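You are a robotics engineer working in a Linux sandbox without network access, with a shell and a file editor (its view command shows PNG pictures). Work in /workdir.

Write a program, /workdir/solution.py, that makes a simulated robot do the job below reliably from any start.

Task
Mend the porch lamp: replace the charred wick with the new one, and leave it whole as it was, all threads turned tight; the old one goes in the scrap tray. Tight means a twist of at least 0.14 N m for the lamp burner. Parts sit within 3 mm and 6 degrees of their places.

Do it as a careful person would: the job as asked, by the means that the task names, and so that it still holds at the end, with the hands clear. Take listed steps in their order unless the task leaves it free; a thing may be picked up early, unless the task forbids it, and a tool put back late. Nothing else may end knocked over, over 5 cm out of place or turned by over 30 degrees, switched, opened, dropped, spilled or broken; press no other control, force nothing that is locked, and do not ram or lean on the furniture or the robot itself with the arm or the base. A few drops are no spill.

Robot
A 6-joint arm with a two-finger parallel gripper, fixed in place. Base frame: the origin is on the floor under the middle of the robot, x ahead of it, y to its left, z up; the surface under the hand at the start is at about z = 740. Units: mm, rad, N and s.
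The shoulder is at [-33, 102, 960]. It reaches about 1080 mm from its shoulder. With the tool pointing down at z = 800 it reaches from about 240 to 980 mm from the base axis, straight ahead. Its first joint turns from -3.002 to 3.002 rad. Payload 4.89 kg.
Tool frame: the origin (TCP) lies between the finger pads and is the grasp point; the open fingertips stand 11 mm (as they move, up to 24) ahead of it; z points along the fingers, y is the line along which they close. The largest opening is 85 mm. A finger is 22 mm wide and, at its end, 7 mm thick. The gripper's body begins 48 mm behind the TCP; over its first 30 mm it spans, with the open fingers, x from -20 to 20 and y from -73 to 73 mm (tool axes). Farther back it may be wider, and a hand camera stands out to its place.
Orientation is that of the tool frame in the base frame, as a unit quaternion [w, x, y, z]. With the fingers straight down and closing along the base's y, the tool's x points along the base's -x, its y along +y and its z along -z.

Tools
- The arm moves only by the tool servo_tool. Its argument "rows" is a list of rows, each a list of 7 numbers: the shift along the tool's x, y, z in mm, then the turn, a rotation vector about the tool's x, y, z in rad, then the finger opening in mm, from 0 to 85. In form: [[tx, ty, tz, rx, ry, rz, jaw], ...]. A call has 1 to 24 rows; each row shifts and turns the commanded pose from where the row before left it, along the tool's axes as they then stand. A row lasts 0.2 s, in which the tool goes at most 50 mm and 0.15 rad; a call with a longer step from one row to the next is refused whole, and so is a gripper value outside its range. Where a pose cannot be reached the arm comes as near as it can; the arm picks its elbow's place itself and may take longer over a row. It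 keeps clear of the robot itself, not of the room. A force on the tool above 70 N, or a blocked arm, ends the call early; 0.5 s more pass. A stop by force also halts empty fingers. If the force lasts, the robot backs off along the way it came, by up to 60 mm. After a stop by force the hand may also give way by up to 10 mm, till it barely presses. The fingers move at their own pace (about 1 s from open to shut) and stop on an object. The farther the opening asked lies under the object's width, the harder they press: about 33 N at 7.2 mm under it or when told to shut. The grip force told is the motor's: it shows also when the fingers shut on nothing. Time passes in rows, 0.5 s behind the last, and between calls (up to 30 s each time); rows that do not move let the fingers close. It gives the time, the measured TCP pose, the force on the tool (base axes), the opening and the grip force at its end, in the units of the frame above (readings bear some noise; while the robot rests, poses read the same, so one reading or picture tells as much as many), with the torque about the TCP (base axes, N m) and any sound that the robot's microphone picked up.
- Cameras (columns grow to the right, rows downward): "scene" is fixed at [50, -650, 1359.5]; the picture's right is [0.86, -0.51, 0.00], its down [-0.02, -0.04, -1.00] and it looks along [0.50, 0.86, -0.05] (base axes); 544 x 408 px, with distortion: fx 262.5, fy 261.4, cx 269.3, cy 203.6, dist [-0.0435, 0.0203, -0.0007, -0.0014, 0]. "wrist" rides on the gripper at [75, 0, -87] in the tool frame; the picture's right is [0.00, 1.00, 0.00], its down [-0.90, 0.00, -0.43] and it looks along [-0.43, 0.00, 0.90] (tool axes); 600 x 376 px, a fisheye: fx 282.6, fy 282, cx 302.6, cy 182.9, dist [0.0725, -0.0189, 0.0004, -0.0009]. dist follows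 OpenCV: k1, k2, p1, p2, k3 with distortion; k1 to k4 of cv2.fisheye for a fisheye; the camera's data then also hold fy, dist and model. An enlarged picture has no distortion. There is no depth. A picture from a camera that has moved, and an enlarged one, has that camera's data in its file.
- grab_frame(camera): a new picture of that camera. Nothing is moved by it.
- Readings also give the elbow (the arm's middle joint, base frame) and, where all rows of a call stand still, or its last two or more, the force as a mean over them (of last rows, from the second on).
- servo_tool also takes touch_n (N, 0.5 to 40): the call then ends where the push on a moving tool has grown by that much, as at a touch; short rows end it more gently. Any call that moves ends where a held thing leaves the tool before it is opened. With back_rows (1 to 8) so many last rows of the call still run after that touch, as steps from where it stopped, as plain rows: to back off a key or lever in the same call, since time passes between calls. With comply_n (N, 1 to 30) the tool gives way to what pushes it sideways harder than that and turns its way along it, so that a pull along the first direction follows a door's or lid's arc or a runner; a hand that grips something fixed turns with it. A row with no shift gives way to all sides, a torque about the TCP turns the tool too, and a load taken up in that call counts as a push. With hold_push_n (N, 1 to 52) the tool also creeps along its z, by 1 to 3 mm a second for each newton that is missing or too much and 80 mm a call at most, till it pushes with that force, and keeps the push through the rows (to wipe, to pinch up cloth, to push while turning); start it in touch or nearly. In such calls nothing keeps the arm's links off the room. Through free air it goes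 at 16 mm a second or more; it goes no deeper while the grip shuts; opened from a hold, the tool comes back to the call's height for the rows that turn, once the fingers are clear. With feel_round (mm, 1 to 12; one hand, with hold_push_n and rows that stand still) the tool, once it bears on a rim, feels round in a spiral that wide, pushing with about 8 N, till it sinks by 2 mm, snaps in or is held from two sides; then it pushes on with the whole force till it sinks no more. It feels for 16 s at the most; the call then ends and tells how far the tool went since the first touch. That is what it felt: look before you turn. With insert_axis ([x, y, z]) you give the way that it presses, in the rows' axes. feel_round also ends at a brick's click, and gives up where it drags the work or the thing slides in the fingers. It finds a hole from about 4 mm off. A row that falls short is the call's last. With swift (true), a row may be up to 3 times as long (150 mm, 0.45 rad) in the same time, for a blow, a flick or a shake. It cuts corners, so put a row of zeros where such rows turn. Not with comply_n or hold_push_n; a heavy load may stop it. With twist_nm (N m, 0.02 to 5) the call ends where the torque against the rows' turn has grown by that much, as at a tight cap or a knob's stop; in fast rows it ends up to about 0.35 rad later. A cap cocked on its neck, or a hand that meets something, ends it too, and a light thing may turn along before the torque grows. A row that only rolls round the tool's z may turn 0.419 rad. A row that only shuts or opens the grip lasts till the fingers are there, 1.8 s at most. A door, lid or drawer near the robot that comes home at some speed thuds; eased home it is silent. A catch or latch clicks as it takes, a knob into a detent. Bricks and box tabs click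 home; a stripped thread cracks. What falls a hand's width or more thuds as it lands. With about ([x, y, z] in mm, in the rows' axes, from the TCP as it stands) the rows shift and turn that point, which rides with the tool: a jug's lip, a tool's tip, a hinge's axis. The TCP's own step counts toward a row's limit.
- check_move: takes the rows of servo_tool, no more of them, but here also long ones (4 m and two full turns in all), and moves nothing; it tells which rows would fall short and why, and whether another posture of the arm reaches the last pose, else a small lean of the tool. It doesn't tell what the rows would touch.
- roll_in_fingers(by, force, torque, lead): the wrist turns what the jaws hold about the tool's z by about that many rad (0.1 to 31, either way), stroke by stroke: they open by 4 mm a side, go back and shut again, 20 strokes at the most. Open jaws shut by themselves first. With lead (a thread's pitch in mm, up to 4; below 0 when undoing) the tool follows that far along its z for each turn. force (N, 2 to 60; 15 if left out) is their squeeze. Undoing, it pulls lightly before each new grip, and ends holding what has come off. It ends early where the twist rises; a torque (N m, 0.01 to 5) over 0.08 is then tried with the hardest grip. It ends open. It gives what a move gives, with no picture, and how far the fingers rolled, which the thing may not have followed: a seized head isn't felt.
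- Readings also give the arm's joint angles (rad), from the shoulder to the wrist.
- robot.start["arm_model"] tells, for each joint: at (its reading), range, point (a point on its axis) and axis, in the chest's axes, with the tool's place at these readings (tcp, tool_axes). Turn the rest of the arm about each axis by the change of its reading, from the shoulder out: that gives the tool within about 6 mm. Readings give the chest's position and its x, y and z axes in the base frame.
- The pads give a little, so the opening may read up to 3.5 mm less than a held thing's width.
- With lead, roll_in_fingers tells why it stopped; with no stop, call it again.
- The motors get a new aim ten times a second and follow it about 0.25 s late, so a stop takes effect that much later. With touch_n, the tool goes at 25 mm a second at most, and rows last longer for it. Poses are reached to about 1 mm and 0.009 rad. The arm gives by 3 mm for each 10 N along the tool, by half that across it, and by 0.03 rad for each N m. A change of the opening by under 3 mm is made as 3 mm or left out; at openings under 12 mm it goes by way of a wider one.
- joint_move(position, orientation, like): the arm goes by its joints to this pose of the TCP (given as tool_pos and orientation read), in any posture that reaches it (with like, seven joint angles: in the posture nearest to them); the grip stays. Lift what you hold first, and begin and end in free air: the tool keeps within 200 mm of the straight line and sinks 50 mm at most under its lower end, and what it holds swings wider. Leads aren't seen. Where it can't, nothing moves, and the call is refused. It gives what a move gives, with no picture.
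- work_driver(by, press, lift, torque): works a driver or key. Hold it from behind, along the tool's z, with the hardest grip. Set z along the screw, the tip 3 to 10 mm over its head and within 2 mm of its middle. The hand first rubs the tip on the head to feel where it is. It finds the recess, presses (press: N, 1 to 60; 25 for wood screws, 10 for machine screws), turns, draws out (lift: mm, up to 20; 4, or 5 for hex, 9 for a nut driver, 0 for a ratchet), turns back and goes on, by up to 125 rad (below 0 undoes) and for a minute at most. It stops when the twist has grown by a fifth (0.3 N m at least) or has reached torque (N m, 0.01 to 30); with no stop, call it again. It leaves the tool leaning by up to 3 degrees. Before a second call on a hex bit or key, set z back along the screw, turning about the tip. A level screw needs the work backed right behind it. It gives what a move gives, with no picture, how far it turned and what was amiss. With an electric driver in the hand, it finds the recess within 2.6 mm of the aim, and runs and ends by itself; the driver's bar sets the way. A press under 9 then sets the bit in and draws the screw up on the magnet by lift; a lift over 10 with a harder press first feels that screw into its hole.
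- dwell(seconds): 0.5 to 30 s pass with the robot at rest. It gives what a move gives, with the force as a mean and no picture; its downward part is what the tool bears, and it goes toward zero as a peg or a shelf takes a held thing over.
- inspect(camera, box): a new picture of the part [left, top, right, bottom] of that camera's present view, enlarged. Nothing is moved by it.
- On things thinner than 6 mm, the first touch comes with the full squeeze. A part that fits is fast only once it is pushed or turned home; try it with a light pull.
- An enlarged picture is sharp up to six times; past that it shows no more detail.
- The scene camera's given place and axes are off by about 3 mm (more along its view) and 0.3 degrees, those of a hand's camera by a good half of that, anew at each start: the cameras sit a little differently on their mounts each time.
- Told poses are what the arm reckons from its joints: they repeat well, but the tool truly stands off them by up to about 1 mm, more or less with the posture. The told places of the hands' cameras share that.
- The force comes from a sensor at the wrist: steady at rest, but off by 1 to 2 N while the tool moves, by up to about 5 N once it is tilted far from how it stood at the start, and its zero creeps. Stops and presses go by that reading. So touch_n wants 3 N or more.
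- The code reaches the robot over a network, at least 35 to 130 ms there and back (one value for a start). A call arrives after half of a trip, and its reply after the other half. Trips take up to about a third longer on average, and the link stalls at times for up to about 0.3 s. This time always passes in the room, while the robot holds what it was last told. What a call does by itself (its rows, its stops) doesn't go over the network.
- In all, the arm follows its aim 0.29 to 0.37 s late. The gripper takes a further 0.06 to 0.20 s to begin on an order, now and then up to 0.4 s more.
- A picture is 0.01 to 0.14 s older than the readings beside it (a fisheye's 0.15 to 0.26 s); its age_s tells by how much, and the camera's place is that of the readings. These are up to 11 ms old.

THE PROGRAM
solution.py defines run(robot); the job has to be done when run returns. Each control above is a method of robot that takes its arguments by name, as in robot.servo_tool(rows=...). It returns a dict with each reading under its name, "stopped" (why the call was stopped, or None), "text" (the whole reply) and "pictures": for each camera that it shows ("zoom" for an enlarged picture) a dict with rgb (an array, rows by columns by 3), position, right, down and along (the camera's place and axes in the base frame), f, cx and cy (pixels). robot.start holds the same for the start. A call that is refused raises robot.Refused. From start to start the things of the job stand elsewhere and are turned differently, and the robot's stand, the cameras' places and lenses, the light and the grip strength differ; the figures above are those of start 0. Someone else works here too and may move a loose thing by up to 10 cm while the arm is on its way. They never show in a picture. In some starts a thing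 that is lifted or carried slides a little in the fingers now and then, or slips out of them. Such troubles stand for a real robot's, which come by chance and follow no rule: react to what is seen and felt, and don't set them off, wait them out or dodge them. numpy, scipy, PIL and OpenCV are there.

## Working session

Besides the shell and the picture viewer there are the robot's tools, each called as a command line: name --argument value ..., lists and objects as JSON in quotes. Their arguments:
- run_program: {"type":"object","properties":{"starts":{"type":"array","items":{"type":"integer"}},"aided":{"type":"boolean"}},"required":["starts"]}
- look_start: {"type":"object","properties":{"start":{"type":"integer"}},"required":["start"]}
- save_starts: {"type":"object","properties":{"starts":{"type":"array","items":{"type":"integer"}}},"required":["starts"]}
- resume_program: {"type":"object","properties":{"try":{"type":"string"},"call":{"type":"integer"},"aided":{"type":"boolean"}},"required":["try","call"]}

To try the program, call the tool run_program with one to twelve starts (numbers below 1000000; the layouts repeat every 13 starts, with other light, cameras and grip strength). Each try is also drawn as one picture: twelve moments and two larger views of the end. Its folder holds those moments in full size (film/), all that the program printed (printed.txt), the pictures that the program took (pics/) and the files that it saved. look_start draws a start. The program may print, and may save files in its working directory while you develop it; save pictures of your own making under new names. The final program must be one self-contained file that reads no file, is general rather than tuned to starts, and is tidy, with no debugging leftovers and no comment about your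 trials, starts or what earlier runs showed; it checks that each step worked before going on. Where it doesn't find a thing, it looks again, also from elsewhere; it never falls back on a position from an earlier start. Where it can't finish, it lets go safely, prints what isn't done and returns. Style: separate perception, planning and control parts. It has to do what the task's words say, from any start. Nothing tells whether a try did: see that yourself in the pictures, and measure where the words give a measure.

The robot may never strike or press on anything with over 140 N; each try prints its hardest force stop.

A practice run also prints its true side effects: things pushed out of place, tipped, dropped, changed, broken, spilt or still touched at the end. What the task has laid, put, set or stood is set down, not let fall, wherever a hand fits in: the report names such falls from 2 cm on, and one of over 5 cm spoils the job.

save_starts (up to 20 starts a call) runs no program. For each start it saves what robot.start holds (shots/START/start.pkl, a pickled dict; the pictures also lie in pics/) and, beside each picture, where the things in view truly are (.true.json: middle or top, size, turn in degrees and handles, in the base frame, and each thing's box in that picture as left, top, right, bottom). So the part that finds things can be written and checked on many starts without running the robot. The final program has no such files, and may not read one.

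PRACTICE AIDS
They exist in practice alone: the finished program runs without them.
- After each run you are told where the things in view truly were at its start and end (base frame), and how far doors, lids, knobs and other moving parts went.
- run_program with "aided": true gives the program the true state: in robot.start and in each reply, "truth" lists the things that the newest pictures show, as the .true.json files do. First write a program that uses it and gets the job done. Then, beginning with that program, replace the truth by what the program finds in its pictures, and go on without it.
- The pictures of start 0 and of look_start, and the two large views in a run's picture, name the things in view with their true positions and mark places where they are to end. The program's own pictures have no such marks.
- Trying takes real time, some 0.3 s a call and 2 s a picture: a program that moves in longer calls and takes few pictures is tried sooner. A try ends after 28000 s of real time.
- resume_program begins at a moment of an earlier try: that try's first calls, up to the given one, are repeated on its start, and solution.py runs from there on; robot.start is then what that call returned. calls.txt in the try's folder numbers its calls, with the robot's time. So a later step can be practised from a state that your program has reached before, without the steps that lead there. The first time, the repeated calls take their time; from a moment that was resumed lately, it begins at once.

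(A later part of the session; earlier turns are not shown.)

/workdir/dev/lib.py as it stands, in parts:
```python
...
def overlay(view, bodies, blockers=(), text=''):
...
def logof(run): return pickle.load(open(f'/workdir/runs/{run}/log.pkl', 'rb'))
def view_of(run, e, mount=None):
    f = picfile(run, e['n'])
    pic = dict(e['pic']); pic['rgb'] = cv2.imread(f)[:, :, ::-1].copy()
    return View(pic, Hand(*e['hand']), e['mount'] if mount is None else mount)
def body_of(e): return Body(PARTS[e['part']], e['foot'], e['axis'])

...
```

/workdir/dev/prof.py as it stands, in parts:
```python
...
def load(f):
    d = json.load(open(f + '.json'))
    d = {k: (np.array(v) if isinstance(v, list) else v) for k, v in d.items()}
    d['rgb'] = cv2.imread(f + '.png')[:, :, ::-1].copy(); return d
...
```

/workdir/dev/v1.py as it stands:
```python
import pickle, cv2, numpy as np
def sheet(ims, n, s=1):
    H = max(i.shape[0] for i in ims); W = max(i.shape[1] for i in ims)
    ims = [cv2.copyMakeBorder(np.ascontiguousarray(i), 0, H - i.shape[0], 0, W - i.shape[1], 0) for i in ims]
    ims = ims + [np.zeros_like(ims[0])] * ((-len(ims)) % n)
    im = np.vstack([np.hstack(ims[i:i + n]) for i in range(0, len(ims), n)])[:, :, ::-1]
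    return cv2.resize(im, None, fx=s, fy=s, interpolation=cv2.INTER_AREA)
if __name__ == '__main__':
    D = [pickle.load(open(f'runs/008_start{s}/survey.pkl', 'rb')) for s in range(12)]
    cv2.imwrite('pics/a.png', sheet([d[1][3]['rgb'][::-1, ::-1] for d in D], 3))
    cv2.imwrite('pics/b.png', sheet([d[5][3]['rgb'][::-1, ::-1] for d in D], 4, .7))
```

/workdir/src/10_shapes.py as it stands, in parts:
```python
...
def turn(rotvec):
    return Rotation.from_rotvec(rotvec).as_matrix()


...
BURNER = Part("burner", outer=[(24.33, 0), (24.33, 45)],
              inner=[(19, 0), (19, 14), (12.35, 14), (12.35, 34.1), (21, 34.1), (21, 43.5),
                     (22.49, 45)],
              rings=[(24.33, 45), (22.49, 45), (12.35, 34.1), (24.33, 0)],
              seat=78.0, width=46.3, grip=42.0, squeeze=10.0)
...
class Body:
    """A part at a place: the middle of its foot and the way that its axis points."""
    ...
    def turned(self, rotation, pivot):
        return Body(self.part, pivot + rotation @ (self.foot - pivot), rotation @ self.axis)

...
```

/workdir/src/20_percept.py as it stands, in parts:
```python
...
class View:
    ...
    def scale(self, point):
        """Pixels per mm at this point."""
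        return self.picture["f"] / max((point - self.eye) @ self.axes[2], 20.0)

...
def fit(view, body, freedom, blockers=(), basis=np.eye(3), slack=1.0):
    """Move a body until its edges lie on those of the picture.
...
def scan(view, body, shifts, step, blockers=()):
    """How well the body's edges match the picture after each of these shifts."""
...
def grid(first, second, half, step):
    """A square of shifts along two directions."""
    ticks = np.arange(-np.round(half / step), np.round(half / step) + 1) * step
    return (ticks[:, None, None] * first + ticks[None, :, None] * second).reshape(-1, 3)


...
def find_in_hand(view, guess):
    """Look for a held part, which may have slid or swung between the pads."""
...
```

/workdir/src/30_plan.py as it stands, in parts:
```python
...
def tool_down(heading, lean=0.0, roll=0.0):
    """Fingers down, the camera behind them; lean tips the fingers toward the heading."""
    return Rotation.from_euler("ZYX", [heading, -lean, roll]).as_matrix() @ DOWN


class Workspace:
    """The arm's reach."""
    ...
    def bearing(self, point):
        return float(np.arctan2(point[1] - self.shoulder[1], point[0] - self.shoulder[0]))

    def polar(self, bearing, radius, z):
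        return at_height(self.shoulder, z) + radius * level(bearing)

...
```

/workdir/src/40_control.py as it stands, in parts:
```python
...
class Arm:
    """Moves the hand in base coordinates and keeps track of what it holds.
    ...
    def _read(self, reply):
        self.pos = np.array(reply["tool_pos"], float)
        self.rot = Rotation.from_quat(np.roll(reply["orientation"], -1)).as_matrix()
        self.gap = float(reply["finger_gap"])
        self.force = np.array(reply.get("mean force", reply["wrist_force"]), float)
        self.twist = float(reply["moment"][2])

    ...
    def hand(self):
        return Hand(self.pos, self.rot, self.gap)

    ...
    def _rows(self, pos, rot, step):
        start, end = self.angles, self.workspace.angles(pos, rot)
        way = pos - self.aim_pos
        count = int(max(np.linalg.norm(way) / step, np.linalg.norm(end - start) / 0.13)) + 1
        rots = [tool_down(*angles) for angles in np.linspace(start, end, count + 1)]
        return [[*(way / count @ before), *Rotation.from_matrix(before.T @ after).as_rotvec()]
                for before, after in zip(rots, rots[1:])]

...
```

```bash
cd /workdir && for r in 010_start0 010_start1 011_start4 011_start5 011_start6 011_start7; do echo == $r; grep -h "^  \* find_" runs/$r/printed.txt | sed -E 's/  \* find_([a-z_]+) ([a-z ]+) mid.*sup ([0-9.]+) view ([0-9.]+).*/\1:\2:\3/' | grep : | awk -F: '{k=$1" "$2; a[k]=a[k]" "$3} END{for(k in a) print k, a[k]}' | sort; done
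```

```text
== 010_start0
in_hand burner  0.94 0.96 0.95
in_hand charred wick  0.96
in_hand enamel shade  0.91 0.88 0.88
in_hand flame spreader  0.87 0.92 0.84
in_hand glass chimney  0.79 0.81 0.83
in_hand new wick  0.94 0.93 0.92
lying new wick  0.80 0.91 0.97
upright burner  0.96 0.98 0.98 0.93 0.97 0.93
upright charred wick  0.97 0.99
upright enamel shade  0.92 0.93 0.91 0.97 0.96 0.94
upright flame spreader  0.98 0.89 0.94 0.97
upright font  0.93 0.84
upright glass chimney  0.88 0.81 0.84 0.89 0.80
upright new wick  0.12 0.12 0.17 0.99 0.99
== 010_start1
in_hand burner  0.96 0.95 0.96
in_hand charred wick  0.99
in_hand enamel shade  0.91 0.92 0.89
in_hand flame spreader  0.91 0.93 0.86
in_hand glass chimney  0.81 0.90 0.88
in_hand new wick  0.92 0.94
upright burner  0.92 0.98 0.98 0.91 0.97 0.94
upright charred wick  0.98 0.99
upright enamel shade  0.92 0.75 0.93 0.95 0.95 0.94
upright flame spreader  0.98 0.97 0.96 0.97
upright font  0.93 0.81
upright glass chimney  0.83 0.85 0.86 0.89 0.83
upright new wick  0.99 0.97 0.98
== 011_start4
in_hand burner  0.96 0.97 0.96
in_hand charred wick  0.95
in_hand enamel shade  0.92 0.89 0.87
in_hand flame spreader  0.84 0.89 0.90
in_hand glass chimney  0.85 0.84 0.82
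in_hand new wick  0.84 0.91 0.92
lying flame spreader  0.37 0.40
lying new wick  0.85 0.94 0.96
upright burner  0.95 0.98 0.97 0.93 0.92 0.96
upright charred wick  0.96 0.99
upright enamel shade  0.83 0.85 0.93 0.96 0.97 0.94
upright flame spreader  0.84 0.75 0.71 0.96
upright font  0.93 0.80
upright glass chimney  0.90 0.89 0.90 0.89 0.87
upright new wick  0.14 0.31 0.14 0.96 0.98
== 011_start5
in_hand burner  0.93 0.95 0.95
in_hand charred wick  0.98
in_hand enamel shade  0.90 0.91 0.90
in_hand flame spreader  0.89 0.90 0.90
in_hand glass chimney  0.91 0.82 0.80
in_hand new wick  0.91 0.86
upright burner  0.93 0.97 0.97 0.92 0.97 0.97
upright charred wick  0.98 1.00
upright enamel shade  0.92 0.96 0.95 0.95 0.94 0.95
upright flame spreader  0.98 0.98 0.94 0.99
upright font  0.93 0.87
upright glass chimney  0.85 0.92 0.90 0.88 0.83
upright new wick  0.95 0.95 0.99
== 011_start6
in_hand burner  0.61 0.95 0.93
in_hand charred wick  0.98
in_hand enamel shade  0.91 0.87 0.90
in_hand flame spreader  0.85 0.85 0.82
in_hand glass chimney  0.89 0.85 0.82
in_hand new wick  0.89 0.89
upright burner  0.94 0.96 0.98 0.92 0.95 0.96
upright charred wick  0.98 0.99
upright enamel shade  0.96 0.96 0.96 0.96 0.97 0.95
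upright flame spreader  0.94 0.86 0.84 0.96
upright font  0.93 0.88
upright glass chimney  0.85 0.90 0.89 0.84 0.88
upright new wick  1.00 0.99 0.99
== 011_start7
in_hand burner  0.55 0.94 0.94
in_hand charred wick  0.91
in_hand enamel shade  0.89 0.89 0.88
in_hand flame spreader  0.92 0.90 0.89
in_hand glass chimney  0.85 0.84 0.85
in_hand new wick  0.93 0.80
lying new wick  0.59
upright burner  0.95 0.98 0.98 0.95 0.95 0.96
upright charred wick  0.92 0.99
upright enamel shade  0.20 0.89 0.95 0.94 0.95 0.95 0.94
upright flame spreader  0.98 0.95 0.91 0.92
upright font  0.93 0.82
upright glass chimney  0.83 0.84 0.86 0.86 0.85
upright new wick  0.67 0.99 1.00
```

```bash
cd /workdir && grep -n -B3 "in_hand burner.*sup 0.[56]" runs/011_start[67]/printed.txt | cut -c1-260; grep -n -B1 "upright flame.*sup 0.7" runs/011_start4/printed.txt | cut -c1-220;  grep -n -B1 -A1 "new wick.*sup 0.67\|shade.*sup 0.20" runs/011_start7/printed.txt | cut -c1-220
```

```text
runs/011_start6/printed.txt-177-   145 t264 n6 d[ 0.  -0.3 80. ] r0.00 j36  -> [434.1, 485.2, 831.8] F[0.1, 0.6, 0.0] Mz0.02 g46.8/43.4 
runs/011_start6/printed.txt-178-   146 t266 n3 d[0. 0. 0.] r0.00 j36  -> [434.1, 485.3, 831.9] F[-0.01, 0.42, 0.27] Mz0.01 g46.8/43.9 
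runs/011_start6/printed.txt-179-   147 inspect [200, 132, 393, 325]
runs/011_start6/printed.txt:180:  * find_in_hand burner mid [432.66 484.09 811.92] foot_z 789.5 ax [0.043, 0.033, 0.999] sup 0.61 view 0.82 (0.6s) tool [ 3.02  0.49 42.45] TRUE [433.0, 484.0, 814.0] yaw -74.0 tilt 0
--
runs/011_start7/printed.txt-181-   147 t257 n6 d[ 0.6  0.5 80.4] r0.00 j36  -> [423.1, 439.5, 832.0] F[-0.3, 0.5, -0.2] Mz0.02 g46.4/31.1 
runs/011_start7/printed.txt-182-   148 t258 n3 d[0. 0. 0.] r0.00 j36  -> [423.1, 439.5, 832.2] F[-0.29, 0.33, -0.31] Mz0.02 g46.4/31.0 
runs/011_start7/printed.txt-183-   149 inspect [209, 137, 401, 329]
runs/011_start7/printed.txt:184:  * find_in_hand burner mid [425.77 442.14 812.47] foot_z 790.0 ax [0.018, 0.055, 0.998] sup 0.55 view 0.77 (0.5s) tool [-2.47 -0.55 42.2 ] TRUE [424.0, 441.0, 813.0] yaw -75.0 tilt 0
123-    95 inspect [245, 133, 371, 259]
124:  * find_upright flame spreader mid [506.86 459.95 759.18] foot_z 739.2 ax [-0.002, -0.002, 1.0] sup 0.75 view 1.00 (0.2s)  TRUE [507.0, 459.0, 760.0] yaw -58.0 tilt 0
--
372-   295 inspect [246, 132, 372, 258]
373:  * find_upright flame spreader mid [507.59 459.53 759.26] foot_z 739.3 ax [-0.002, -0.001, 1.0] sup 0.71 view 1.00 (0.2s)  TRUE [507.0, 459.0, 760.0] yaw -58.0 tilt 0
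5-     5 inspect [0, 129, 92, 222]
6:  * find_upright enamel shade mid [623.04 708.14 915.57] foot_z 891.5 ax [0.0, -0.0, 1.0] sup 0.20 view 0.69 (0.6s)  TRUE [530.0, 578.0, 916.0] yaw -51.0 tilt 0
7-     6 t8 n3 d[0. 0. 0.] r0.00 j85  -> [59.4, 479.8, 1199.9] F[1.86, -0.67, -1.45] Mz0.08 g85.1/0.1 
--
38-    32 inspect [372, 142, 462, 232]
39:  * find_upright new wick mid [375.42 859.35 761.26] foot_z 740.4 ax [0.001, -0.001, 1.0] sup 0.67 view 1.00 (0.7s)  TRUE [373.0, 847.0, 770.0] yaw -67.0 tilt 0
40-  * find_lying new wick mid [385.54 866.67 750.53] foot_z 750.5 ax [0.994, -0.111, -0.001] sup 0.59 view 1.00 (1.7s)  TRUE [373.0, 847.0, 770.0] yaw -67.0 tilt 0
```

```bash
cd /workdir && cat > dev/ov2.py <<'E'
# usage: ov2.py ncols run:n ...
exec(open('/workdir/dev/lib.py').read())
ims = []
for a in sys.argv[2:]:
    run, n = a.split(':'); n = int(n); L = logof(run)
    e = max([e for e in L if e['n'] == n], key=lambda e: e['sup'])
    ims.append(overlay(view_of(run, e), [body_of(e)], text=f"{a} {e['fn']} {e['sup']:.2f}"))
cv2.imwrite('/workdir/pics/a.png', sheet(ims, int(sys.argv[1])))
E
python3 dev/ov2.py 2 011_start6:147 011_start7:149 011_start4:295 011_start7:32
```

```text
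(no output)
```

View /workdir/pics/a.png

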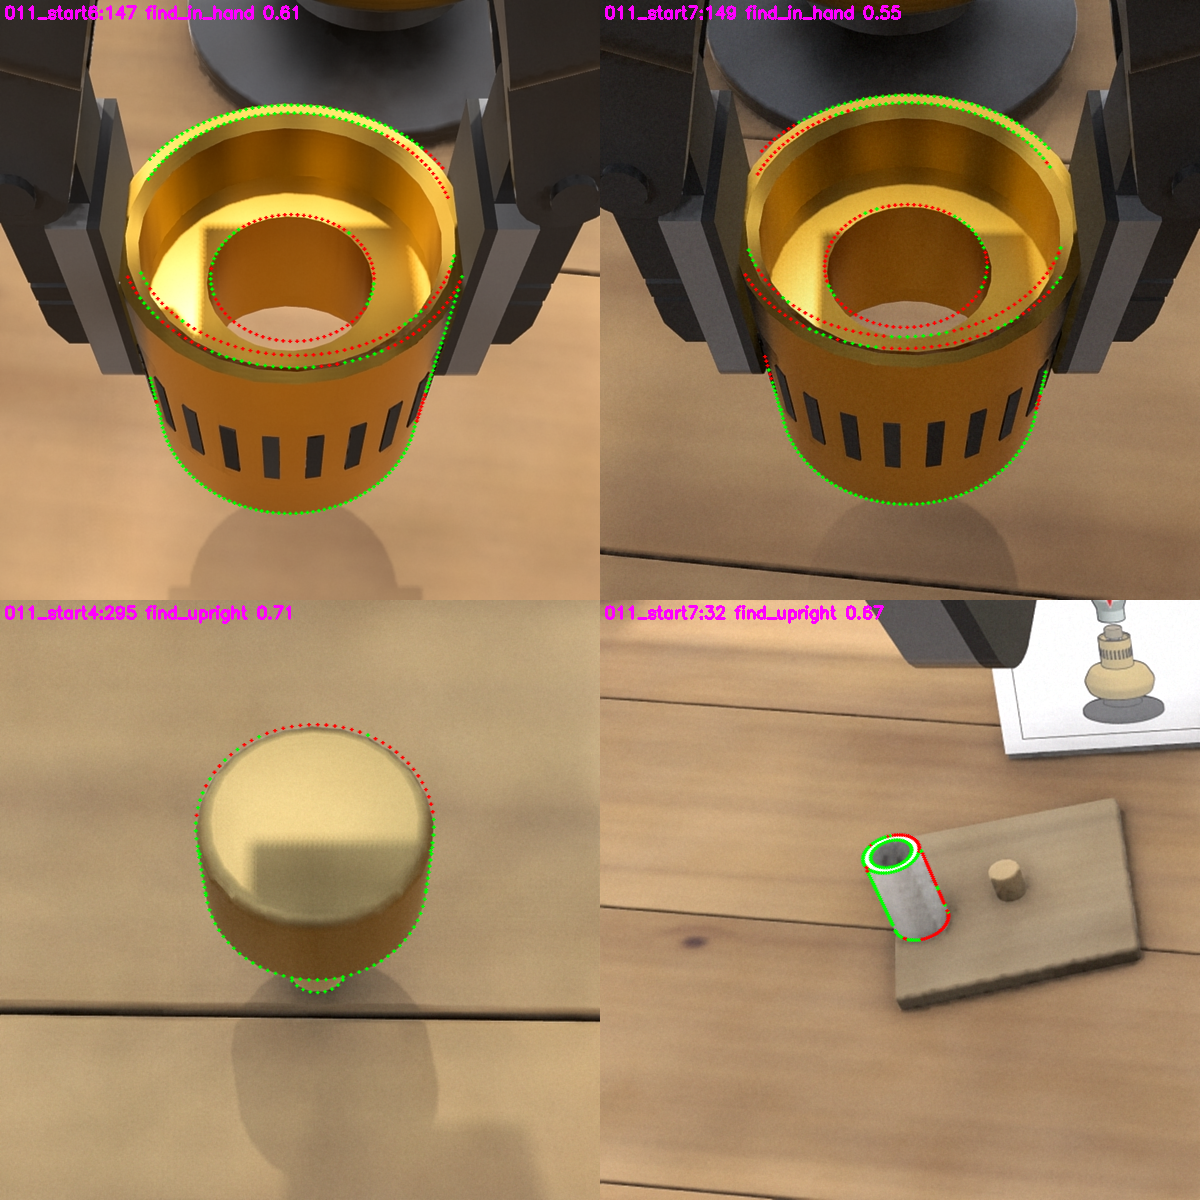

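```bash
cd /workdir && cat > dev/t7.py <<'E'
exec(open('/workdir/dev/lib.py').read())
np.set_printoptions(precision=2, suppress=True)
for run, n in (('011_start6', 147), ('011_start7', 149)):
    e = [e for e in logof(run) if e['n'] == n][0]; v = view_of(run, e); hand = v.hand
    for foot in ((0, 0, 42), (0, 0, 41), (0, 0, 40), (1, 0, 40), (-1,0,39)):
        g = Body(BURNER, hand.pos + hand.rot @ foot, -hand.rot[:, 2])
        for fr in ((2, 1, 0.3, 0.02, 0.02, 0.02), (2, 1, 2, 0.02, 0.02, 0.02)):
            s = fit(v, g, fr, basis=hand.rot)
            print(run, foot, fr[2], (s.body.foot - hand.pos) @ hand.rot, s.body.axis @ hand.rot, round(s.support, 2))
    g = Body(BURNER, hand.pos + hand.rot @ (0,0,42), -hand.rot[:, 2])
    shifts = grid(hand.rot[:, 0], hand.rot[:, 2], 16, 0.8)
    for sw in np.linspace(-.42,.42,15):
        gg = g.turned(turn(sw * hand.rot[:, 1]), hand.pinch); sc = scan(v, gg, shifts, .8)
        print(round(sw,2), sc.max().round(2), shifts[sc.argmax()] @ hand.rot)
E
python3 dev/t7.py; grep -n -A14 "# unscrew" runs/011_start6/printed.txt | cut -c1-200 | head -5; sed -n 160,182p runs/011_start6/printed.txt | cut -c1-200
```

```text
011_start6 (0, 0, 42) 0.3 [ 1.38  0.07 41.69] [-0.02 -0.   -1.  ] 0.36
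011_start6 (0, 0, 42) 2 [ 1.59  0.04 41.51] [-0.02 -0.   -1.  ] 0.35
011_start6 (0, 0, 41) 0.3 [ 3.03  0.46 40.63] [-0.04 -0.01 -1.  ] 0.36
011_start6 (0, 0, 41) 2 [ 1.6   0.04 41.5 ] [-0.02 -0.   -1.  ] 0.35
011_start6 (0, 0, 40) 0.3 [-0.95 -0.55 39.89] [ 0.04  0.01 -1.  ] 0.28
011_start6 (0, 0, 40) 2 [ 0.81  0.2  38.43] [ 0.02 -0.   -1.  ] 0.27
011_start6 (1, 0, 40) 0.3 [ 3.75  0.66 39.92] [-0.04 -0.01 -1.  ] 0.43
011_start6 (1, 0, 40) 2 [ 3.74  0.66 39.91] [-0.04 -0.01 -1.  ] 0.43
011_start6 (-1, 0, 39) 0.3 [-0.57 -0.39 39.05] [ 0.    0.01 -1.  ] 0.2
011_start6 (-1, 0, 39) 2 [-0.58 -0.39 39.03] [ 0.    0.01 -1.  ] 0.2
-0.42 0.39 [-1.6  0.   4.8]
-0.36 0.46 [ 8.  0. 12.]
-0.3 0.48 [ 5.6  0.  -1.6]
-0.24 0.5 [ 4.  0. -0.]
-0.18 0.55 [ 8.  0. -4.]
-0.12 0.58 [ 5.6  0.  -1.6]
-0.06 0.63 [ 3.2  0.  -0. ]
0.0 0.76 [ 2.4 -0.  -0. ]
0.06 0.73 [0.8 0.  0.8]
0.12 0.62 [-0.  -0.   1.6]
0.18 0.55 [-1.6 -0.   2.4]
0.24 0.57 [-3.2 -0.   4. ]
0.3 0.49 [-4.8 -0.   5.6]
0.36 0.49 [-4.8 -0.   4.8]
0.42 0.53 [-11.2  -0.    5.6]
011_start7 (0, 0, 42) 0.3 [-3.18 -0.52 42.22] [ 0.03  0.01 -1.  ] 0.31
011_start7 (0, 0, 42) 2 [-3.67 -0.37 43.65] [ 0.03  0.01 -1.  ] 0.4
011_start7 (0, 0, 41) 0.3 [-2.84 -0.65 41.27] [ 0.03  0.02 -1.  ] 0.55
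011_start7 (0, 0, 41) 2 [-3.55 -0.56 43.64] [ 0.02  0.02 -1.  ] 0.42
011_start7 (0, 0, 40) 0.3 [-2.68 -0.52 40.92] [ 0.04 -0.   -1.  ] 0.66
011_start7 (0, 0, 40) 2 [-2.78 -0.53 41.07] [ 0.04 -0.   -1.  ] 0.65
011_start7 (1, 0, 40) 0.3 [ 0.99  1.42 40.05] [-0.01 -0.03 -1.  ] 0.29
011_start7 (1, 0, 40) 2 [ 0.12  1.18 40.69] [-0.01 -0.03 -1.  ] 0.29
011_start7 (-1, 0, 39) 0.3 [-2.23 -0.55 41.32] [-0. -0. -1.] 0.87
011_start7 (-1, 0, 39) 2 [-2.73 -0.5  41.72] [-0. -0. -1.] 0.93
-0.42 0.41 [ 2.4 -0.  15.2]
-0.36 0.45 [ 2.4 -0.  12.8]
-0.3 0.47 [-0.   0.  -0.8]
-0.24 0.48 [ 4.8  0.  -5.6]
-0.18 0.53 [ 3.2  0.  -4. ]
-0.12 0.53 [ 0.8 -0.  -2.4]
-0.06 0.59 [-6.4  0.   3.2]
0.0 0.72 [-3.2 -0.  -0. ]
0.06 0.7 [-4.8 -0.   0.8]
0.12 0.57 [-5.6 -0.   0.8]
0.18 0.54 [-7.2 -0.   1.6]
0.24 0.5 [-8.   0.   2.4]
0.3 0.46 [-8.8  0.   1.6]
0.36 0.44 [-9.6  0.   3.2]
0.42 0.48 [-16.    0.    4.8]
130:# unscrew burner
131-   100 t173 n23 d[-0.4  0.  15.3] r2.82 j68  -> [562.8, 605.8, 883.2] F[-0.8, 0.3, 0.5] Mz0.0 g68.3/0.0 
132-   101 t175 n6 d[-0.1  0.1 24. ] r0.00 j68 {'touch_n': 6.0} -> [562.7, 605.5, 859.7] F[-0.1, -0.4, 0.0] Mz0.02 g68.3/0.2 
133-   102 t176 n2 d[-0. -0.  0.] r0.00 j68  -> [562.6, 605.4, 859.5] F[-0.2, -0.6, -0.1] Mz0.02 g68.3/0.0 
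134-   103 t177 n3 d[0. 0. 0.] r0.00 j68  -> [562.7, 605.4, 859.6] F[-0.05, -0.8, 0.01] Mz0.02 g68.3/0.0 
   129 t230 n4 d[ 0.   0.  -1.2] r0.00 j36  -> [562.5, 605.4, 867.5] F[0.46, 5.3, -5.5] Mz-0.01 g48.7/43.3 
   130 t232 n4 d[-0.  -0.   3.6] r0.00 j36  -> [562.4, 605.5, 867.4] F[-0.6, 5.04, 1.04] Mz-0.02 g48.7/44.0 
   131 t234 n2 d[0. 0. 0.] r0.00 j64  -> [562.4, 605.6, 867.4] F[0.24, 1.25, -0.35] Mz0.0 g64.7/0.1 
   132 t237 n14 d[0. 0. 0.] r5.24 j64  -> [563.0, 604.7, 866.4] F[0.1, -0.3, -0.6] Mz-0.01 g64.7/0.0 
   133 t238 n2 d[ 0.1 -0.1 -0.1] r-0.00 j64  -> [563.0, 604.7, 866.5] F[0.1, -0.1, -0.2] Mz0.0 g64.7/0.1 
   134 t240 n3 d[0. 0. 0.] r0.00 j64  -> [563.0, 604.7, 866.5] F[0.11, -0.07, -0.43] Mz-0.01 g64.7/0.1 
   135 t241 n2 d[0. 0. 0.] r0.00 j36  -> [563.3, 604.6, 866.6] F[0.99, -0.44, -0.06] Mz0.01 g46.8/43.9 
   136 t246 n18 d[ 0.   0.  -2.5] r-5.24 j36 {'twist_nm': 1.0} -> [562.5, 605.2, 868.0] F[-0.6, 0.2, 0.0] Mz0.0 g46.8/43.7 
   137 t247 n4 d[ 0.   0.  -1.2] r0.00 j36  -> [562.5, 605.1, 868.9] F[-0.02, 0.11, -0.89] Mz0.0 g46.8/44.1 
   138 t249 n4 d[ 0.   0.  -1.2] r0.00 j36  -> [562.9, 605.1, 870.6] F[0.02, 0.99, -1.15] Mz-0.01 g46.8/43.5 
   139 t251 n4 d[ 0.   0.  -1.2] r0.00 j36  -> [562.6, 604.9, 871.3] F[0.02, 0.49, -0.89] Mz-0.01 g46.8/44.1 
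   140 t252 n4 d[ 0.   0.  -1.2] r0.00 j36  -> [562.7, 605.0, 873.0] F[0.1, 0.29, -0.6] Mz-0.01 g46.8/43.6 
   141 t255 n9 d[ -0.2   0.1 -35.4] r0.00 j36 {'touch_n': 9.0} -> [562.7, 605.2, 908.3] F[-0.7, 0.6, -1.2] Mz-0.01 g46.8/44.4 
# stand 
   142 t256 n2 d[ 0.   0.  -1.9] r0.00 j36  -> [562.7, 605.1, 910.0] F[-0.1, 0.2, -0.7] Mz-0.02 g46.8/43.2 
   143 t257 n2 d[-0.   0.1 -1.5] r0.00 j36  -> [562.9, 604.9, 912.0] F[-0.8, 0.4, -1.0] Mz-0.01 g46.8/43.4 
   144 t262 n20 d[ 21.2 136.    0.3] r2.38 j36  -> [433.7, 484.7, 911.5] F[0.9, 0.7, -1.1] Mz0.0 g46.8/43.7 
   145 t264 n6 d[ 0.  -0.3 80. ] r0.00 j36  -> [434.1, 485.2, 831.8] F[0.1, 0.6, 0.0] Mz0.02 g46.8/43.4 
   146 t266 n3 d[0. 0. 0.] r0.00 j36  -> [434.1, 485.3, 831.9] F[-0.01, 0.42, 0.27] Mz0.01 g46.8/43.9 
   147 inspect [200, 132, 393, 325]
  * find_in_hand burner mid [432.66 484.09 811.92] foot_z 789.5 ax [0.043, 0.033, 0.999] sup 0.61 view 0.82 (0.6s) tool [ 3.02  0.49 42.45] TRUE [433.0, 484.0, 814.0] yaw -74.0 tilt 0
   148 t267 n2 d[-0.1 -0.9 -1. ] r-0.00 j36  -> [435.0, 484.6, 832.6] F[1.1, 0.2, -0.3] Mz0.01 g46.8/44.4 
   149 t271 n15 d[ 2.5  0.4 44.8] r-0.00 j36 {'touch_n': 4.0} -> [435.0, 483.7, 787.6] F[0.4, -0.6, -0.6] Mz0.01 g46.8/43.5 
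```

```bash
cd /workdir && cat > dev/t7.py <<'E'
exec(open('/workdir/dev/lib.py').read())
np.set_printoptions(precision=2, suppress=True)
for run, n, x in (('011_start6', 147, 2.4), ('011_start7', 149, -3.2)):
    e = [e for e in logof(run) if e['n'] == n][0]; v = view_of(run, e); hand = v.hand
    print(v.scale(hand.pos + hand.rot @ (0, 0, 20)))
    g = Body(BURNER, hand.pos + hand.rot @ (x, 0, 42), -hand.rot[:, 2])
    for fr in ((2, 1, 0.3, 0.02, 0.02, 0.02), (10, 1, 10, 0.02, 0.3, 0.05), (1,1,1,.005,.005,.005)):
      for sl in (.4, .8):
        s = fit(v, g, fr, basis=hand.rot, slack=sl)
        print(run, fr, sl, (s.body.foot - hand.pos) @ hand.rot, s.body.axis @ hand.rot, round(s.support, 2))
    for foot in ((0,0,42), (0,0,41), (-1.2,0,42.3), (1.2,0,41.7)):
        s = find_in_hand(v, Body(BURNER, hand.pos + hand.rot @ foot, -hand.rot[:, 2]))
        print('  fih', (s.body.foot - hand.pos) @ hand.rot, s.body.axis @ hand.rot, round(s.support, 2))
E
python3 dev/t7.py
```

```text
6.052120340946843
011_start6 (2, 1, 0.3, 0.02, 0.02, 0.02) 0.4 [ 2.82  0.4  41.87] [-0.    0.01 -1.  ] 0.96
011_start6 (2, 1, 0.3, 0.02, 0.02, 0.02) 0.8 [ 2.82  0.4  41.87] [-0.    0.01 -1.  ] 0.96
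011_start6 (10, 1, 10, 0.02, 0.3, 0.05) 0.4 [ 2.83  0.41 41.86] [-0.    0.01 -1.  ] 0.96
011_start6 (10, 1, 10, 0.02, 0.3, 0.05) 0.8 [ 2.83  0.41 41.86] [-0.    0.01 -1.  ] 0.96
011_start6 (1, 1, 1, 0.005, 0.005, 0.005) 0.4 [ 2.81  0.43 41.87] [-0.  0. -1.] 0.96
011_start6 (1, 1, 1, 0.005, 0.005, 0.005) 0.8 [ 2.81  0.43 41.87] [-0.  0. -1.] 0.96
  fih [ 2.82  0.4  41.87] [-0.    0.01 -1.  ] 0.96
  fih [ 2.83  0.41 41.86] [-0.    0.01 -1.  ] 0.96
  fih [ 2.83  0.41 41.86] [-0.    0.01 -1.  ] 0.96
  fih [ 2.84  0.41 41.85] [-0.    0.01 -1.  ] 0.96
6.119534116236812
011_start7 (2, 1, 0.3, 0.02, 0.02, 0.02) 0.4 [-2.76 -0.5  41.75] [-0. -0. -1.] 0.93
011_start7 (2, 1, 0.3, 0.02, 0.02, 0.02) 0.8 [-2.76 -0.5  41.75] [-0. -0. -1.] 0.93
011_start7 (10, 1, 10, 0.02, 0.3, 0.05) 0.4 [-2.74 -0.5  41.73] [-0. -0. -1.] 0.93
011_start7 (10, 1, 10, 0.02, 0.3, 0.05) 0.8 [-2.74 -0.5  41.73] [-0. -0. -1.] 0.93
011_start7 (1, 1, 1, 0.005, 0.005, 0.005) 0.4 [-2.74 -0.52 41.73] [-0. -0. -1.] 0.93
011_start7 (1, 1, 1, 0.005, 0.005, 0.005) 0.8 [-2.74 -0.52 41.73] [-0. -0. -1.] 0.93
  fih [-2.74 -0.5  41.73] [-0. -0. -1.] 0.93
  fih [-2.68 -0.51 41.67] [-0. -0. -1.] 0.93
  fih [-2.78 -0.5  41.78] [-0. -0. -1.] 0.93
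  fih [-2.74 -0.5  41.73] [-0. -0. -1.] 0.93
```

```bash
cd /workdir && cp solution.py dev/solution_prev.py && sed -n 55,64p runs/010_start2/calls.txt | cut -c1-200; cat > solution.py <<'E'
def run(robot):
    print(robot.start['text'])
    o = robot.inspect(camera='wrist', box=[150, 40, 460, 350])
    print(o.get('truth'))
    o = robot.dwell(seconds=1.0); print(o['text'])
    o = robot.inspect(camera='wrist', box=[150, 40, 460, 350])
    print(o.get('truth'))
    o = robot.grab_frame(camera='scene')
E
```

```text
55 88.6 s inspect
56 90.5 s servo_tool
57 93.2 s servo_tool
58 94.8 s servo_tool
59 97.3 s servo_tool
60 98.3 s servo_tool
61 99.7 s servo_tool
62 101.1 s servo_tool
63 103.0 s servo_tool
64 104.2 s servo_tool
```

resume_program --try "010_start2" --call 59 --aided true

```text
start 2: the program ran to its end; ended at 99 s after 4 calls; force stops 0; side effects: wl chimney is still touched; picture: runs/012_start2/film.png
truly, at the start (base frame, mm): lamp font middle [627.0, 632.0, 798.0], turned -31.0 degrees; new wick middle [319.0, 856.0, 761.0], turned -68.0 degrees; glass chimney middle [627.0, 632.0, 920.0], turned -31.0 degrees; enamel shade middle [627.0, 632.0, 916.0], turned -31.0 degrees; lamp burner middle [627.0, 632.0, 841.0], turned -31.0 degrees; scrap tray inside top [785.0, 519.0, 744.0], turned -21.0 degrees
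truly, at the end (base frame, mm): lamp font middle [627.0, 632.0, 798.0], turned -31.0 degrees; new wick middle [319.0, 856.0, 761.0], turned -68.0 degrees; flame spreader middle [627.0, 632.0, 858.0], turned -31.0 degrees; glass chimney middle [628.0, 631.0, 920.0], turned -25.0 degrees; enamel shade middle [494.0, 352.0, 764.0], turned -40.0 degrees; lamp burner middle [627.0, 632.0, 841.0], turned -31.0 degrees; charred wick middle [627.0, 632.0, 839.0], turned -31.0 degrees; scrap tray inside top [785.0, 519.0, 744.0], turned -21.0 degrees; porch lamp leaflet middle [684.0, 889.0, 873.0], turned -45.0 degrees; scrap tray middle [785.0, 519.0, 752.0], turned -21.0 degrees; wick board middle [427.0, 890.0, 751.0], turned -56.0 degrees
 'foot_top_z': [818.0, 860.0]}, {'name': 'scrap tray inside', 'top': [785.0, 519.0, 744.0], 'size': [116.0, 86.0], 'yaw': -21.0}, {'name': 'porch lamp leaflet', 'centre': [684.0, 889.0, 873.0], 'size': [420.0, 193.0, 265.0], 'yaw': -45.0, 'tilt': 0, 'foot_top_z': [740.0, 1005.0]}, {'name': 'scrap tray', 'centre': [785.0, 519.0, 752.0], 'size': [130.0, 100.0, 25.0], 'yaw': -21.0, 'tilt': 0, 'foot_top_z': [740.0, 765.0]}, {'name': 'wick board', 'centre': [427.0, 890.0, 751.0], 'size': [100.0, 100.0, 23.0], 'yaw': -56.0, 'tilt': 0, 'foot_top_z': [740.0, 763.0]}]
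time: 98.9
tool_pos: [627.4, 629.4, 1007.1]
orientation: [0.068, -0.406, 0.911, 0.03]
wrist_force: [0.4, -0.1, 0.2]
mean force: [0.44, -0.13, 0.14]
moment: [0.01, 0.06, -0.01]
finger_gap: 31.7
gripper_force: 16.4
joint angles: [0.672, 0.817, 0.0, 0.803, 1.766, 1.546, -0.164]
elbow: [298.0, 198.1, 1250.9]
chest position: [0.1, 0.2, 960.0]
chest axes: [[1.0, 0.0, 0.0], [0.0, 1.0, 0.0], [0.0, 0.0, 1.0]]
[{'name': 'lamp font', 'centre': [627.0, 632.0, 798.0], 'size': [124.0, 124.0, 116.0], 'yaw': -31.0, 'tilt': 0, 'foot_top_z': [740.0, 856.0]}, {'name': 'new wick', 'centre': [319.0, 856.0, 761.0], 'size': [21.0, 21.0, 42.0], 'yaw': -68.0, 'tilt': 0, 'foot_top_z': [740.0, 782.0]}, {'name': 'flame spreader', 'centre': [627.0, 632.0, 858.0], 'size': [27.0, 27.0, 40.0], 'yaw': -31.0, 'tilt': 0, 'foot_top_z': [838.0, 878.0]}, {'name': 'glass chimney', 'centre': [628.0, 631.0, 920.0], 'size': [56.0, 53.0, 135.0], 'yaw': -25.0, 'tilt': 0, 'foot_top_z': [852.0, 987.0]}, {'name': 'enamel shade', 'centre': [494.0, 352.0, 764.0], 'size': [124.0, 118.0, 48.0], 'yaw': -40.0, 'tilt': 0, 'foot_top_z': [740.0, 788.0]}, {'name': 'lamp burner', 'centre': [627.0, 632.0, 841.0], 'size': [47.0, 49.0, 45.0], 'yaw': -31.0, 'tilt': 0, 'foot_top_z': [818.0, 863.0]}, {'name': 'charred wick', 'centre': [627.0, 632.0, 839.0], 'size': [21.0, 21.0, 42.0], 'yaw': -31.0, 'tilt': 0, 'foot_top_z': [818.0, 860.0]}, {'name': 'scrap tray inside', 'top': [785.0, 519.0, 744.0], 'size': [116.0, 86.0], 'yaw': -21.0}, {'name': 'porch lamp leaflet', 'centre': [684.0, 889.0, 873.0], 'size': [420.0, 193.0, 265.0], 'yaw': -45.0, 'tilt': 0, 'foot_top_z': [740.0, 1005.0]}, {'name': 'scrap tray', 'centre': [785.0, 519.0, 752.0], 'size': [130.0, 100.0, 25.0], 'yaw': -21.0, 'tilt': 0, 'foot_top_z': [740.0, 765.0]}, {'name':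 'wick board', 'centre': [427.0, 890.0, 751.0], 'size': [100.0, 100.0, 23.0], 'yaw': -56.0, 'tilt': 0, 'foot_top_z': [740.0, 763.0]}]
```

```bash
cd /workdir && grep -v "find_\|inspect\|d\[0. 0. 0.\]" runs/010_start2/printed.txt | sed -n 62,85p | cut -c1-260; ls runs/012_start2/pics runs/010_start2/pics | head -40
```

```text
    88 grab_frame 
    91 t149 n8 d[  7.7 235.   -2.7] r-0.48 j85  -> [171.3, 466.8, 1199.9] F[1.4, 0.7, 0.0] Mz0.04 g85.1/0.0 
    93 grab_frame 
    96 t156 n15 d[  14.7 -441.1   -4.7] r0.95 j85  -> [197.2, 444.2, 1200.2] F[1.7, 0.7, 0.5] Mz0.06 g85.1/0.0 
    97 t157 n14 d[  -0.1 -410.6    0.5] r0.88 j85  -> [197.0, 444.2, 1200.2] F[1.3, 0.6, 0.9] Mz0.05 g85.1/0.1 
Trying again: a place is out of reach.
# take_off glass chimney
    98 t160 n16 d[-297.6 -335.7  186.9] r0.52 j85  -> [658.7, 545.2, 1057.4] F[-0.6, -0.7, -0.6] Mz-0.01 g85.1/0.1 
    99 t162 n2 d[-0.5  0.5 -1.9] r0.00 j85  -> [658.8, 545.3, 1059.5] F[-0.6, 0.1, -1.3] Mz-0.02 g85.1/0.2 
# search_table glass chimney
   104 t174 n12 d[ 306.5   61.9 -183.1] r-0.10 j85  -> [380.1, 357.3, 1199.5] F[1.7, 1.4, 0.5] Mz0.0 g85.1/0.1 
   105 t175 n2 d[-0.6 -1.4 -0.3] r-0.00 j85  -> [381.5, 356.7, 1199.4] F[1.4, 0.9, 0.0] Mz0.03 g85.1/0.1 
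   107 grab_frame 
   110 t183 n8 d[  8.2 234.9  -2.7] r-0.48 j85  -> [170.7, 466.4, 1200.2] F[1.3, 0.0, 0.2] Mz0.04 g85.1/0.1 
   112 grab_frame 
   117 t195 n15 d[  14.8 -441.1   -4. ] r0.96 j85  -> [196.5, 443.4, 1199.8] F[0.5, 0.3, 0.5] Mz0.02 g85.1/0.0 
   118 t196 n14 d[  -0.8 -410.5    0.1] r0.89 j85  -> [196.5, 443.5, 1199.8] F[0.4, 0.2, 0.2] Mz0.02 g85.1/0.0 
Trying again: a place is out of reach.
# take_off glass chimney
   119 t199 n16 d[-299.1 -336.2  185. ] r0.52 j85  -> [659.8, 546.2, 1060.0] F[-0.8, -0.4, 0.2] Mz-0.01 g85.1/0.1 
   120 t200 n2 d[0.9 0.5 0.7] r-0.00 j85  -> [658.6, 546.1, 1059.8] F[-0.2, -0.5, 0.2] Mz0.0 g85.1/0.0 
# search_table glass chimney
   125 t212 n12 d[ 306.6   61.5 -183.1] r-0.10 j85  -> [381.4, 356.4, 1200.3] F[1.5, 0.5, 0.5] Mz0.03 g85.1/0.1 
   127 grab_frame 
runs/010_start2/pics:
000_scene.json
000_scene.png
000_wrist.json
000_wrist.png
003_wrist.json
003_wrist.png
006_zoom.json
006_zoom.png
011_zoom.json
011_zoom.png
015_zoom.json
015_zoom.png
019_zoom.json
019_zoom.png
024_zoom.json
024_zoom.png
028_wrist.json
028_wrist.png
031_wrist.json
031_wrist.png
035_wrist.json
035_wrist.png
037_zoom.json
037_zoom.png
041_zoom.json
041_zoom.png
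054_zoom.json
054_zoom.png
064_zoom.json
064_zoom.png
069_zoom.json
069_zoom.png
082_zoom.json
082_zoom.png
084_zoom.json
084_zoom.png
089_wrist.json
089_wrist.png
091_zoom.json
```

```bash
cd /workdir && cat src/10_shapes.py src/20_percept.py src/25_survey.py src/30_plan.py src/40_control.py > solution.py && cat >> solution.py <<'E'
def run(robot):
    print(robot.start['text'])
    ws = Workspace.__new__(Workspace); ws.shoulder = np.array([60., 0, 960])
    print(robot.start.get('arm_model', {}).get('point'))
    arm = Arm.__new__(Arm); arm.workspace = ws; arm._read(robot.start); arm.aim_pos, arm.aim_rot = arm.pos, arm.rot; arm.jaw = 85; arm.robot = robot; arm.load = None
    b = ws.bearing(arm.pos) - 1.0
    rows = arm._rows(ws.polar(b, 480, 1200), tool_down(b, .3), 35)
    print(robot.check_move(rows=[[*map(float, r), 85] for r in rows])['text'])
    print(robot.servo_tool(rows=[[*map(float, r), 85] for r in rows])['text'])
E
python3 - <<'E'
import pickle,glob
for f in sorted(glob.glob('/workdir/shots/*/start.pkl'))[:13]:
    s=pickle.load(open(f,'rb')); print(f, s['arm_model']['point'][0], s['chest position'], s['tool_pos'], s['arm_model']['range'])
E
```

```text
/workdir/shots/0/start.pkl [60.0, 0.0, 0.0] [-0.1, -0.1, 960.0] [343.4, 442.9, 1167.3] [[-2.96706, 2.96706], [-1.65806, 1.95477], [0.0, 0.0], [0.03491, 2.86234], [-1.15192, 4.76475], [-2.96706, 2.96706], [-3.05433, 3.05433]]
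/workdir/shots/1/start.pkl [60.0, 0.0, 0.0] [-0.2, 0.0, 960.1] [510.4, 278.1, 1086.0] [[-2.96706, 2.96706], [-1.65806, 1.95477], [0.0, 0.0], [0.03491, 2.86234], [-1.15192, 4.76475], [-2.96706, 2.96706], [-3.05433, 3.05433]]
/workdir/shots/10/start.pkl [60.0, 0.0, 0.0] [0.0, -0.1, 960.0] [533.6, 156.3, 1101.7] [[-2.96706, 2.96706], [-1.65806, 1.95477], [0.0, 0.0], [0.03491, 2.86234], [-1.15192, 4.76475], [-2.96706, 2.96706], [-3.05433, 3.05433]]
/workdir/shots/11/start.pkl [60.0, 0.0, 0.0] [-0.0, -0.1, 959.9] [351.8, 317.3, 1127.3] [[-2.96706, 2.96706], [-1.65806, 1.95477], [0.0, 0.0], [0.03491, 2.86234], [-1.15192, 4.76475], [-2.96706, 2.96706], [-3.05433, 3.05433]]
/workdir/shots/12/start.pkl [60.0, 0.0, 0.0] [-0.1, 0.1, 959.8] [87.1, 457.8, 1083.9] [[-2.96706, 2.96706], [-1.65806, 1.95477], [0.0, 0.0], [0.03491, 2.86234], [-1.15192, 4.76475], [-2.96706, 2.96706], [-3.05433, 3.05433]]
/workdir/shots/2/start.pkl [60.0, 0.0, 0.0] [0.1, 0.2, 960.0] [85.0, 588.0, 1113.1] [[-2.96706, 2.96706], [-1.65806, 1.95477], [0.0, 0.0], [0.03491, 2.86234], [-1.15192, 4.76475], [-2.96706, 2.96706], [-3.05433, 3.05433]]
/workdir/shots/3/start.pkl [60.0, 0.0, 0.0] [-0.1, 0.1, 960.0] [536.7, 94.6, 1075.0] [[-2.96706, 2.96706], [-1.65806, 1.95477], [0.0, 0.0], [0.03491, 2.86234], [-1.15192, 4.76475], [-2.96706, 2.96706], [-3.05433, 3.05433]]
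/workdir/shots/4/start.pkl [60.0, 0.0, 0.0] [-0.0, -0.2, 960.2] [557.8, 56.9, 1154.4] [[-2.96706, 2.96706], [-1.65806, 1.95477], [0.0, 0.0], [0.03491, 2.86234], [-1.15192, 4.76475], [-2.96706, 2.96706], [-3.05433, 3.05433]]
/workdir/shots/5/start.pkl [60.0, 0.0, 0.0] [-0.3, 0.1, 959.9] [553.9, 83.2, 1070.7] [[-2.96706, 2.96706], [-1.65806, 1.95477], [0.0, 0.0], [0.03491, 2.86234], [-1.15192, 4.76475], [-2.96706, 2.96706], [-3.05433, 3.05433]]
/workdir/shots/6/start.pkl [60.0, 0.0, 0.0] [0.1, -0.0, 960.0] [285.9, 492.6, 1176.9] [[-2.96706, 2.96706], [-1.65806, 1.95477], [0.0, 0.0], [0.03491, 2.86234], [-1.15192, 4.76475], [-2.96706, 2.96706], [-3.05433, 3.05433]]
/workdir/shots/7/start.pkl [60.0, 0.0, 0.0] [0.1, -0.1, 960.0] [59.5, 488.5, 1176.2] [[-2.96706, 2.96706], [-1.65806, 1.95477], [0.0, 0.0], [0.03491, 2.86234], [-1.15192, 4.76475], [-2.96706, 2.96706], [-3.05433, 3.05433]]
/workdir/shots/8/start.pkl [60.0, 0.0, 0.0] [0.1, -0.1, 960.1] [320.6, 299.1, 1168.7] [[-2.96706, 2.96706], [-1.65806, 1.95477], [0.0, 0.0], [0.03491, 2.86234], [-1.15192, 4.76475], [-2.96706, 2.96706], [-3.05433, 3.05433]]
/workdir/shots/9/start.pkl [60.0, 0.0, 0.0] [-0.1, -0.1, 959.9] [113.9, 483.4, 1073.5] [[-2.96706, 2.96706], [-1.65806, 1.95477], [0.0, 0.0], [0.03491, 2.86234], [-1.15192, 4.76475], [-2.96706, 2.96706], [-3.05433, 3.05433]]
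```

resume_program --try "010_start2" --call 95

```text
start 2: the program ran to its end; ended at 160 s after 2 calls; force stops 0; side effects: none; picture: runs/013_start2/film.png
truly, at the start (base frame, mm): lamp font middle [627.0, 632.0, 798.0], turned -31.0 degrees; new wick middle [319.0, 856.0, 761.0], turned -68.0 degrees; glass chimney middle [627.0, 632.0, 920.0], turned -31.0 degrees; enamel shade middle [627.0, 632.0, 916.0], turned -31.0 degrees; lamp burner middle [627.0, 632.0, 841.0], turned -31.0 degrees; scrap tray inside top [785.0, 519.0, 744.0], turned -21.0 degrees
truly, at the end (base frame, mm): lamp font middle [627.0, 632.0, 798.0], turned -31.0 degrees; new wick middle [319.0, 856.0, 761.0], turned -68.0 degrees; glass chimney middle [647.0, 203.0, 765.0], turned -41.0 degrees; enamel shade middle [494.0, 352.0, 764.0], turned -40.0 degrees; lamp burner middle [627.0, 632.0, 841.0], turned -31.0 degrees
6.50 times; it has an f, cx and cy of its own
[[60.0, 0.0, 0.0], [-72.9, 37.1, 0.0], [-72.9, 37.1, 0.0], [75.2, 80.4, 417.1], [180.5, 457.4, 395.0], [58.1, 491.5, 395.0], [85.0, 587.9, 295.0]]
would fall short: row 7, 8, 9, 10, 11, 12, 13, 14 (row 7: the arm would meet the robot's body; short by 28.0 mm and 0.07 rad; no clear posture reaches the last pose from here; it does with the tool turned by [-0.227, -0.454, 0.157] rad about the base axes)
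time: 160.3
tool_pos: [101.1, -428.6, 1197.1]
orientation: [0.117, 0.643, 0.75, -0.1]
wrist_force: [-1.4, 0.0, -0.7]
moment: [-0.05, -0.17, 0.07]
finger_gap: 85.1
gripper_force: 0.0
joint angles: [-1.873, -0.372, 0.0, 1.831, 1.737, 1.435, -0.436]
elbow: [113.1, 146.1, 1356.1]
out of reach, approached as far as the arm can: row 7 (row 7: the arm would meet the robot's body; short by 28.0 mm and 0.07 rad)
joints allow a turn about the tool's z of: [3.491, -2.618]
chest position: [0.1, 0.2, 960.0]
chest axes: [[1.0, -0.0001, 0.0], [0.0001, 1.0, 0.0], [0.0, 0.0, 1.0]]
```

```bash
cd /workdir && grep -v "find_" runs/010_start2/printed.txt | awk '$1>=68 && $1<=97' | cut -c1-150; sed -n 88,98p runs/010_start2/calls.txt; grep "glass chimney mid" runs/010_start2/printed.txt | sed 's/.*TRUE//' | uniq -c
```

```text
    68 t112 n12 d[ 306.6   61.8 -183.2] r-0.10 j85  -> [380.3, 356.9, 1199.1] F[1.7, 1.0, 0.5] Mz0.03 g85.1/0.2 
    69 t114 n2 d[-0.9 -1.  -0.7] r-0.00 j85  -> [382.1, 357.3, 1200.3] F[1.1, 1.4, -0.2] Mz0.0 g85.1/0.0 
    70 t115 n3 d[0. 0. 0.] r0.00 j85  -> [382.1, 357.2, 1200.3] F[1.16, 1.18, -0.39] Mz0.01 g85.1/0.0 
    71 grab_frame 
    72 t116 n3 d[0. 0. 0.] r0.00 j85  -> [382.1, 357.2, 1200.3] F[1.13, 1.16, -0.38] Mz0.01 g85.1/0.0 
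    73 inspect [408, 124, 498, 214]
    74 t120 n8 d[  8.4 235.   -2.5] r-0.48 j85  -> [170.9, 466.9, 1200.1] F[1.9, 0.2, -0.1] Mz0.06 g85.1/0.1 
    75 t122 n3 d[0. 0. 0.] r0.00 j85  -> [171.1, 466.7, 1200.1] F[1.74, 0.17, -0.09] Mz0.06 g85.1/0.1 
    76 grab_frame 
    77 t123 n3 d[0. 0. 0.] r0.00 j85  -> [171.1, 466.7, 1200.1] F[1.72, 0.13, -0.1] Mz0.06 g85.1/0.1 
    78 inspect [235, 148, 325, 238]
    79 t127 n15 d[  14.9 -441.1   -4.7] r0.96 j85  -> [197.8, 443.3, 1199.9] F[1.0, 0.6, 0.0] Mz0.04 g85.1/0.1 
    80 t127 n14 d[  -1.1 -409.7   -0.3] r0.88 j85  -> [197.7, 443.4, 1199.9] F[1.4, 0.3, 0.2] Mz0.05 g85.1/0.2 
    81 t131 n16 d[-299.  -334.7  185.2] r0.51 j85  -> [659.3, 545.0, 1059.6] F[-0.8, -1.1, 0.4] Mz0.0 g85.1/0.1 
    82 t132 n3 d[0. 0. 0.] r0.00 j85  -> [659.1, 545.1, 1059.9] F[-0.58, -0.92, 0.15] Mz-0.01 g85.1/0.0 
    83 inspect [211, 68, 400, 256]
    84 t135 n3 d[0. 0. 0.] r0.00 j85  -> [659.1, 545.1, 1059.9] F[-0.61, -0.91, 0.12] Mz0.0 g85.1/0.0 
    85 inspect [140, 0, 470, 330]
    86 t141 n12 d[ 306.5   61.8 -183.2] r-0.10 j85  -> [381.4, 355.9, 1199.8] F[0.9, 0.8, 0.0] Mz0.0 g85.1/0.1 
    87 t142 n3 d[0. 0. 0.] r0.00 j85  -> [381.6, 356.0, 1199.7] F[0.95, 0.75, -0.09] Mz0.0 g85.1/0.0 
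    88 grab_frame 
    89 t144 n3 d[0. 0. 0.] r0.00 j85  -> [381.6, 356.0, 1199.7] F[0.96, 0.75, -0.06] Mz0.01 g85.1/0.1 
    90 inspect [409, 124, 499, 214]
    91 t149 n8 d[  7.7 235.   -2.7] r-0.48 j85  -> [171.3, 466.8, 1199.9] F[1.4, 0.7, 0.0] Mz0.04 g85.1/0.0 
    92 t150 n3 d[0. 0. 0.] r0.00 j85  -> [171.6, 466.6, 1199.9] F[1.31, 0.77, 0.01] Mz0.04 g85.1/0.1 
    93 grab_frame 
    94 t152 n3 d[0. 0. 0.] r0.00 j85  -> [171.6, 466.6, 1199.9] F[1.28, 0.75, 0.02] Mz0.04 g85.1/0.1 
    95 inspect [235, 147, 325, 237]
    96 t156 n15 d[  14.7 -441.1   -4.7] r0.95 j85  -> [197.2, 444.2, 1200.2] F[1.7, 0.7, 0.5] Mz0.06 g85.1/0.0 
    97 t157 n14 d[  -0.1 -410.6    0.5] r0.88 j85  -> [197.0, 444.2, 1200.2] F[1.3, 0.6, 0.9] Mz0.05 g85.1/0.1 
88 142.2 s grab_frame
89 143.7 s servo_tool
90 143.8 s inspect
91 149.0 s servo_tool
92 150.2 s servo_tool
93 150.3 s grab_frame
94 151.8 s servo_tool
95 151.8 s inspect
96 155.8 s servo_tool
97 156.6 s servo_tool
98 160.5 s servo_tool
      1  [628.0, 631.0, 920.0] yaw -31.0 tilt 0
     72  [619.0, 531.0, 765.0] yaw 54.0 tilt 98
```

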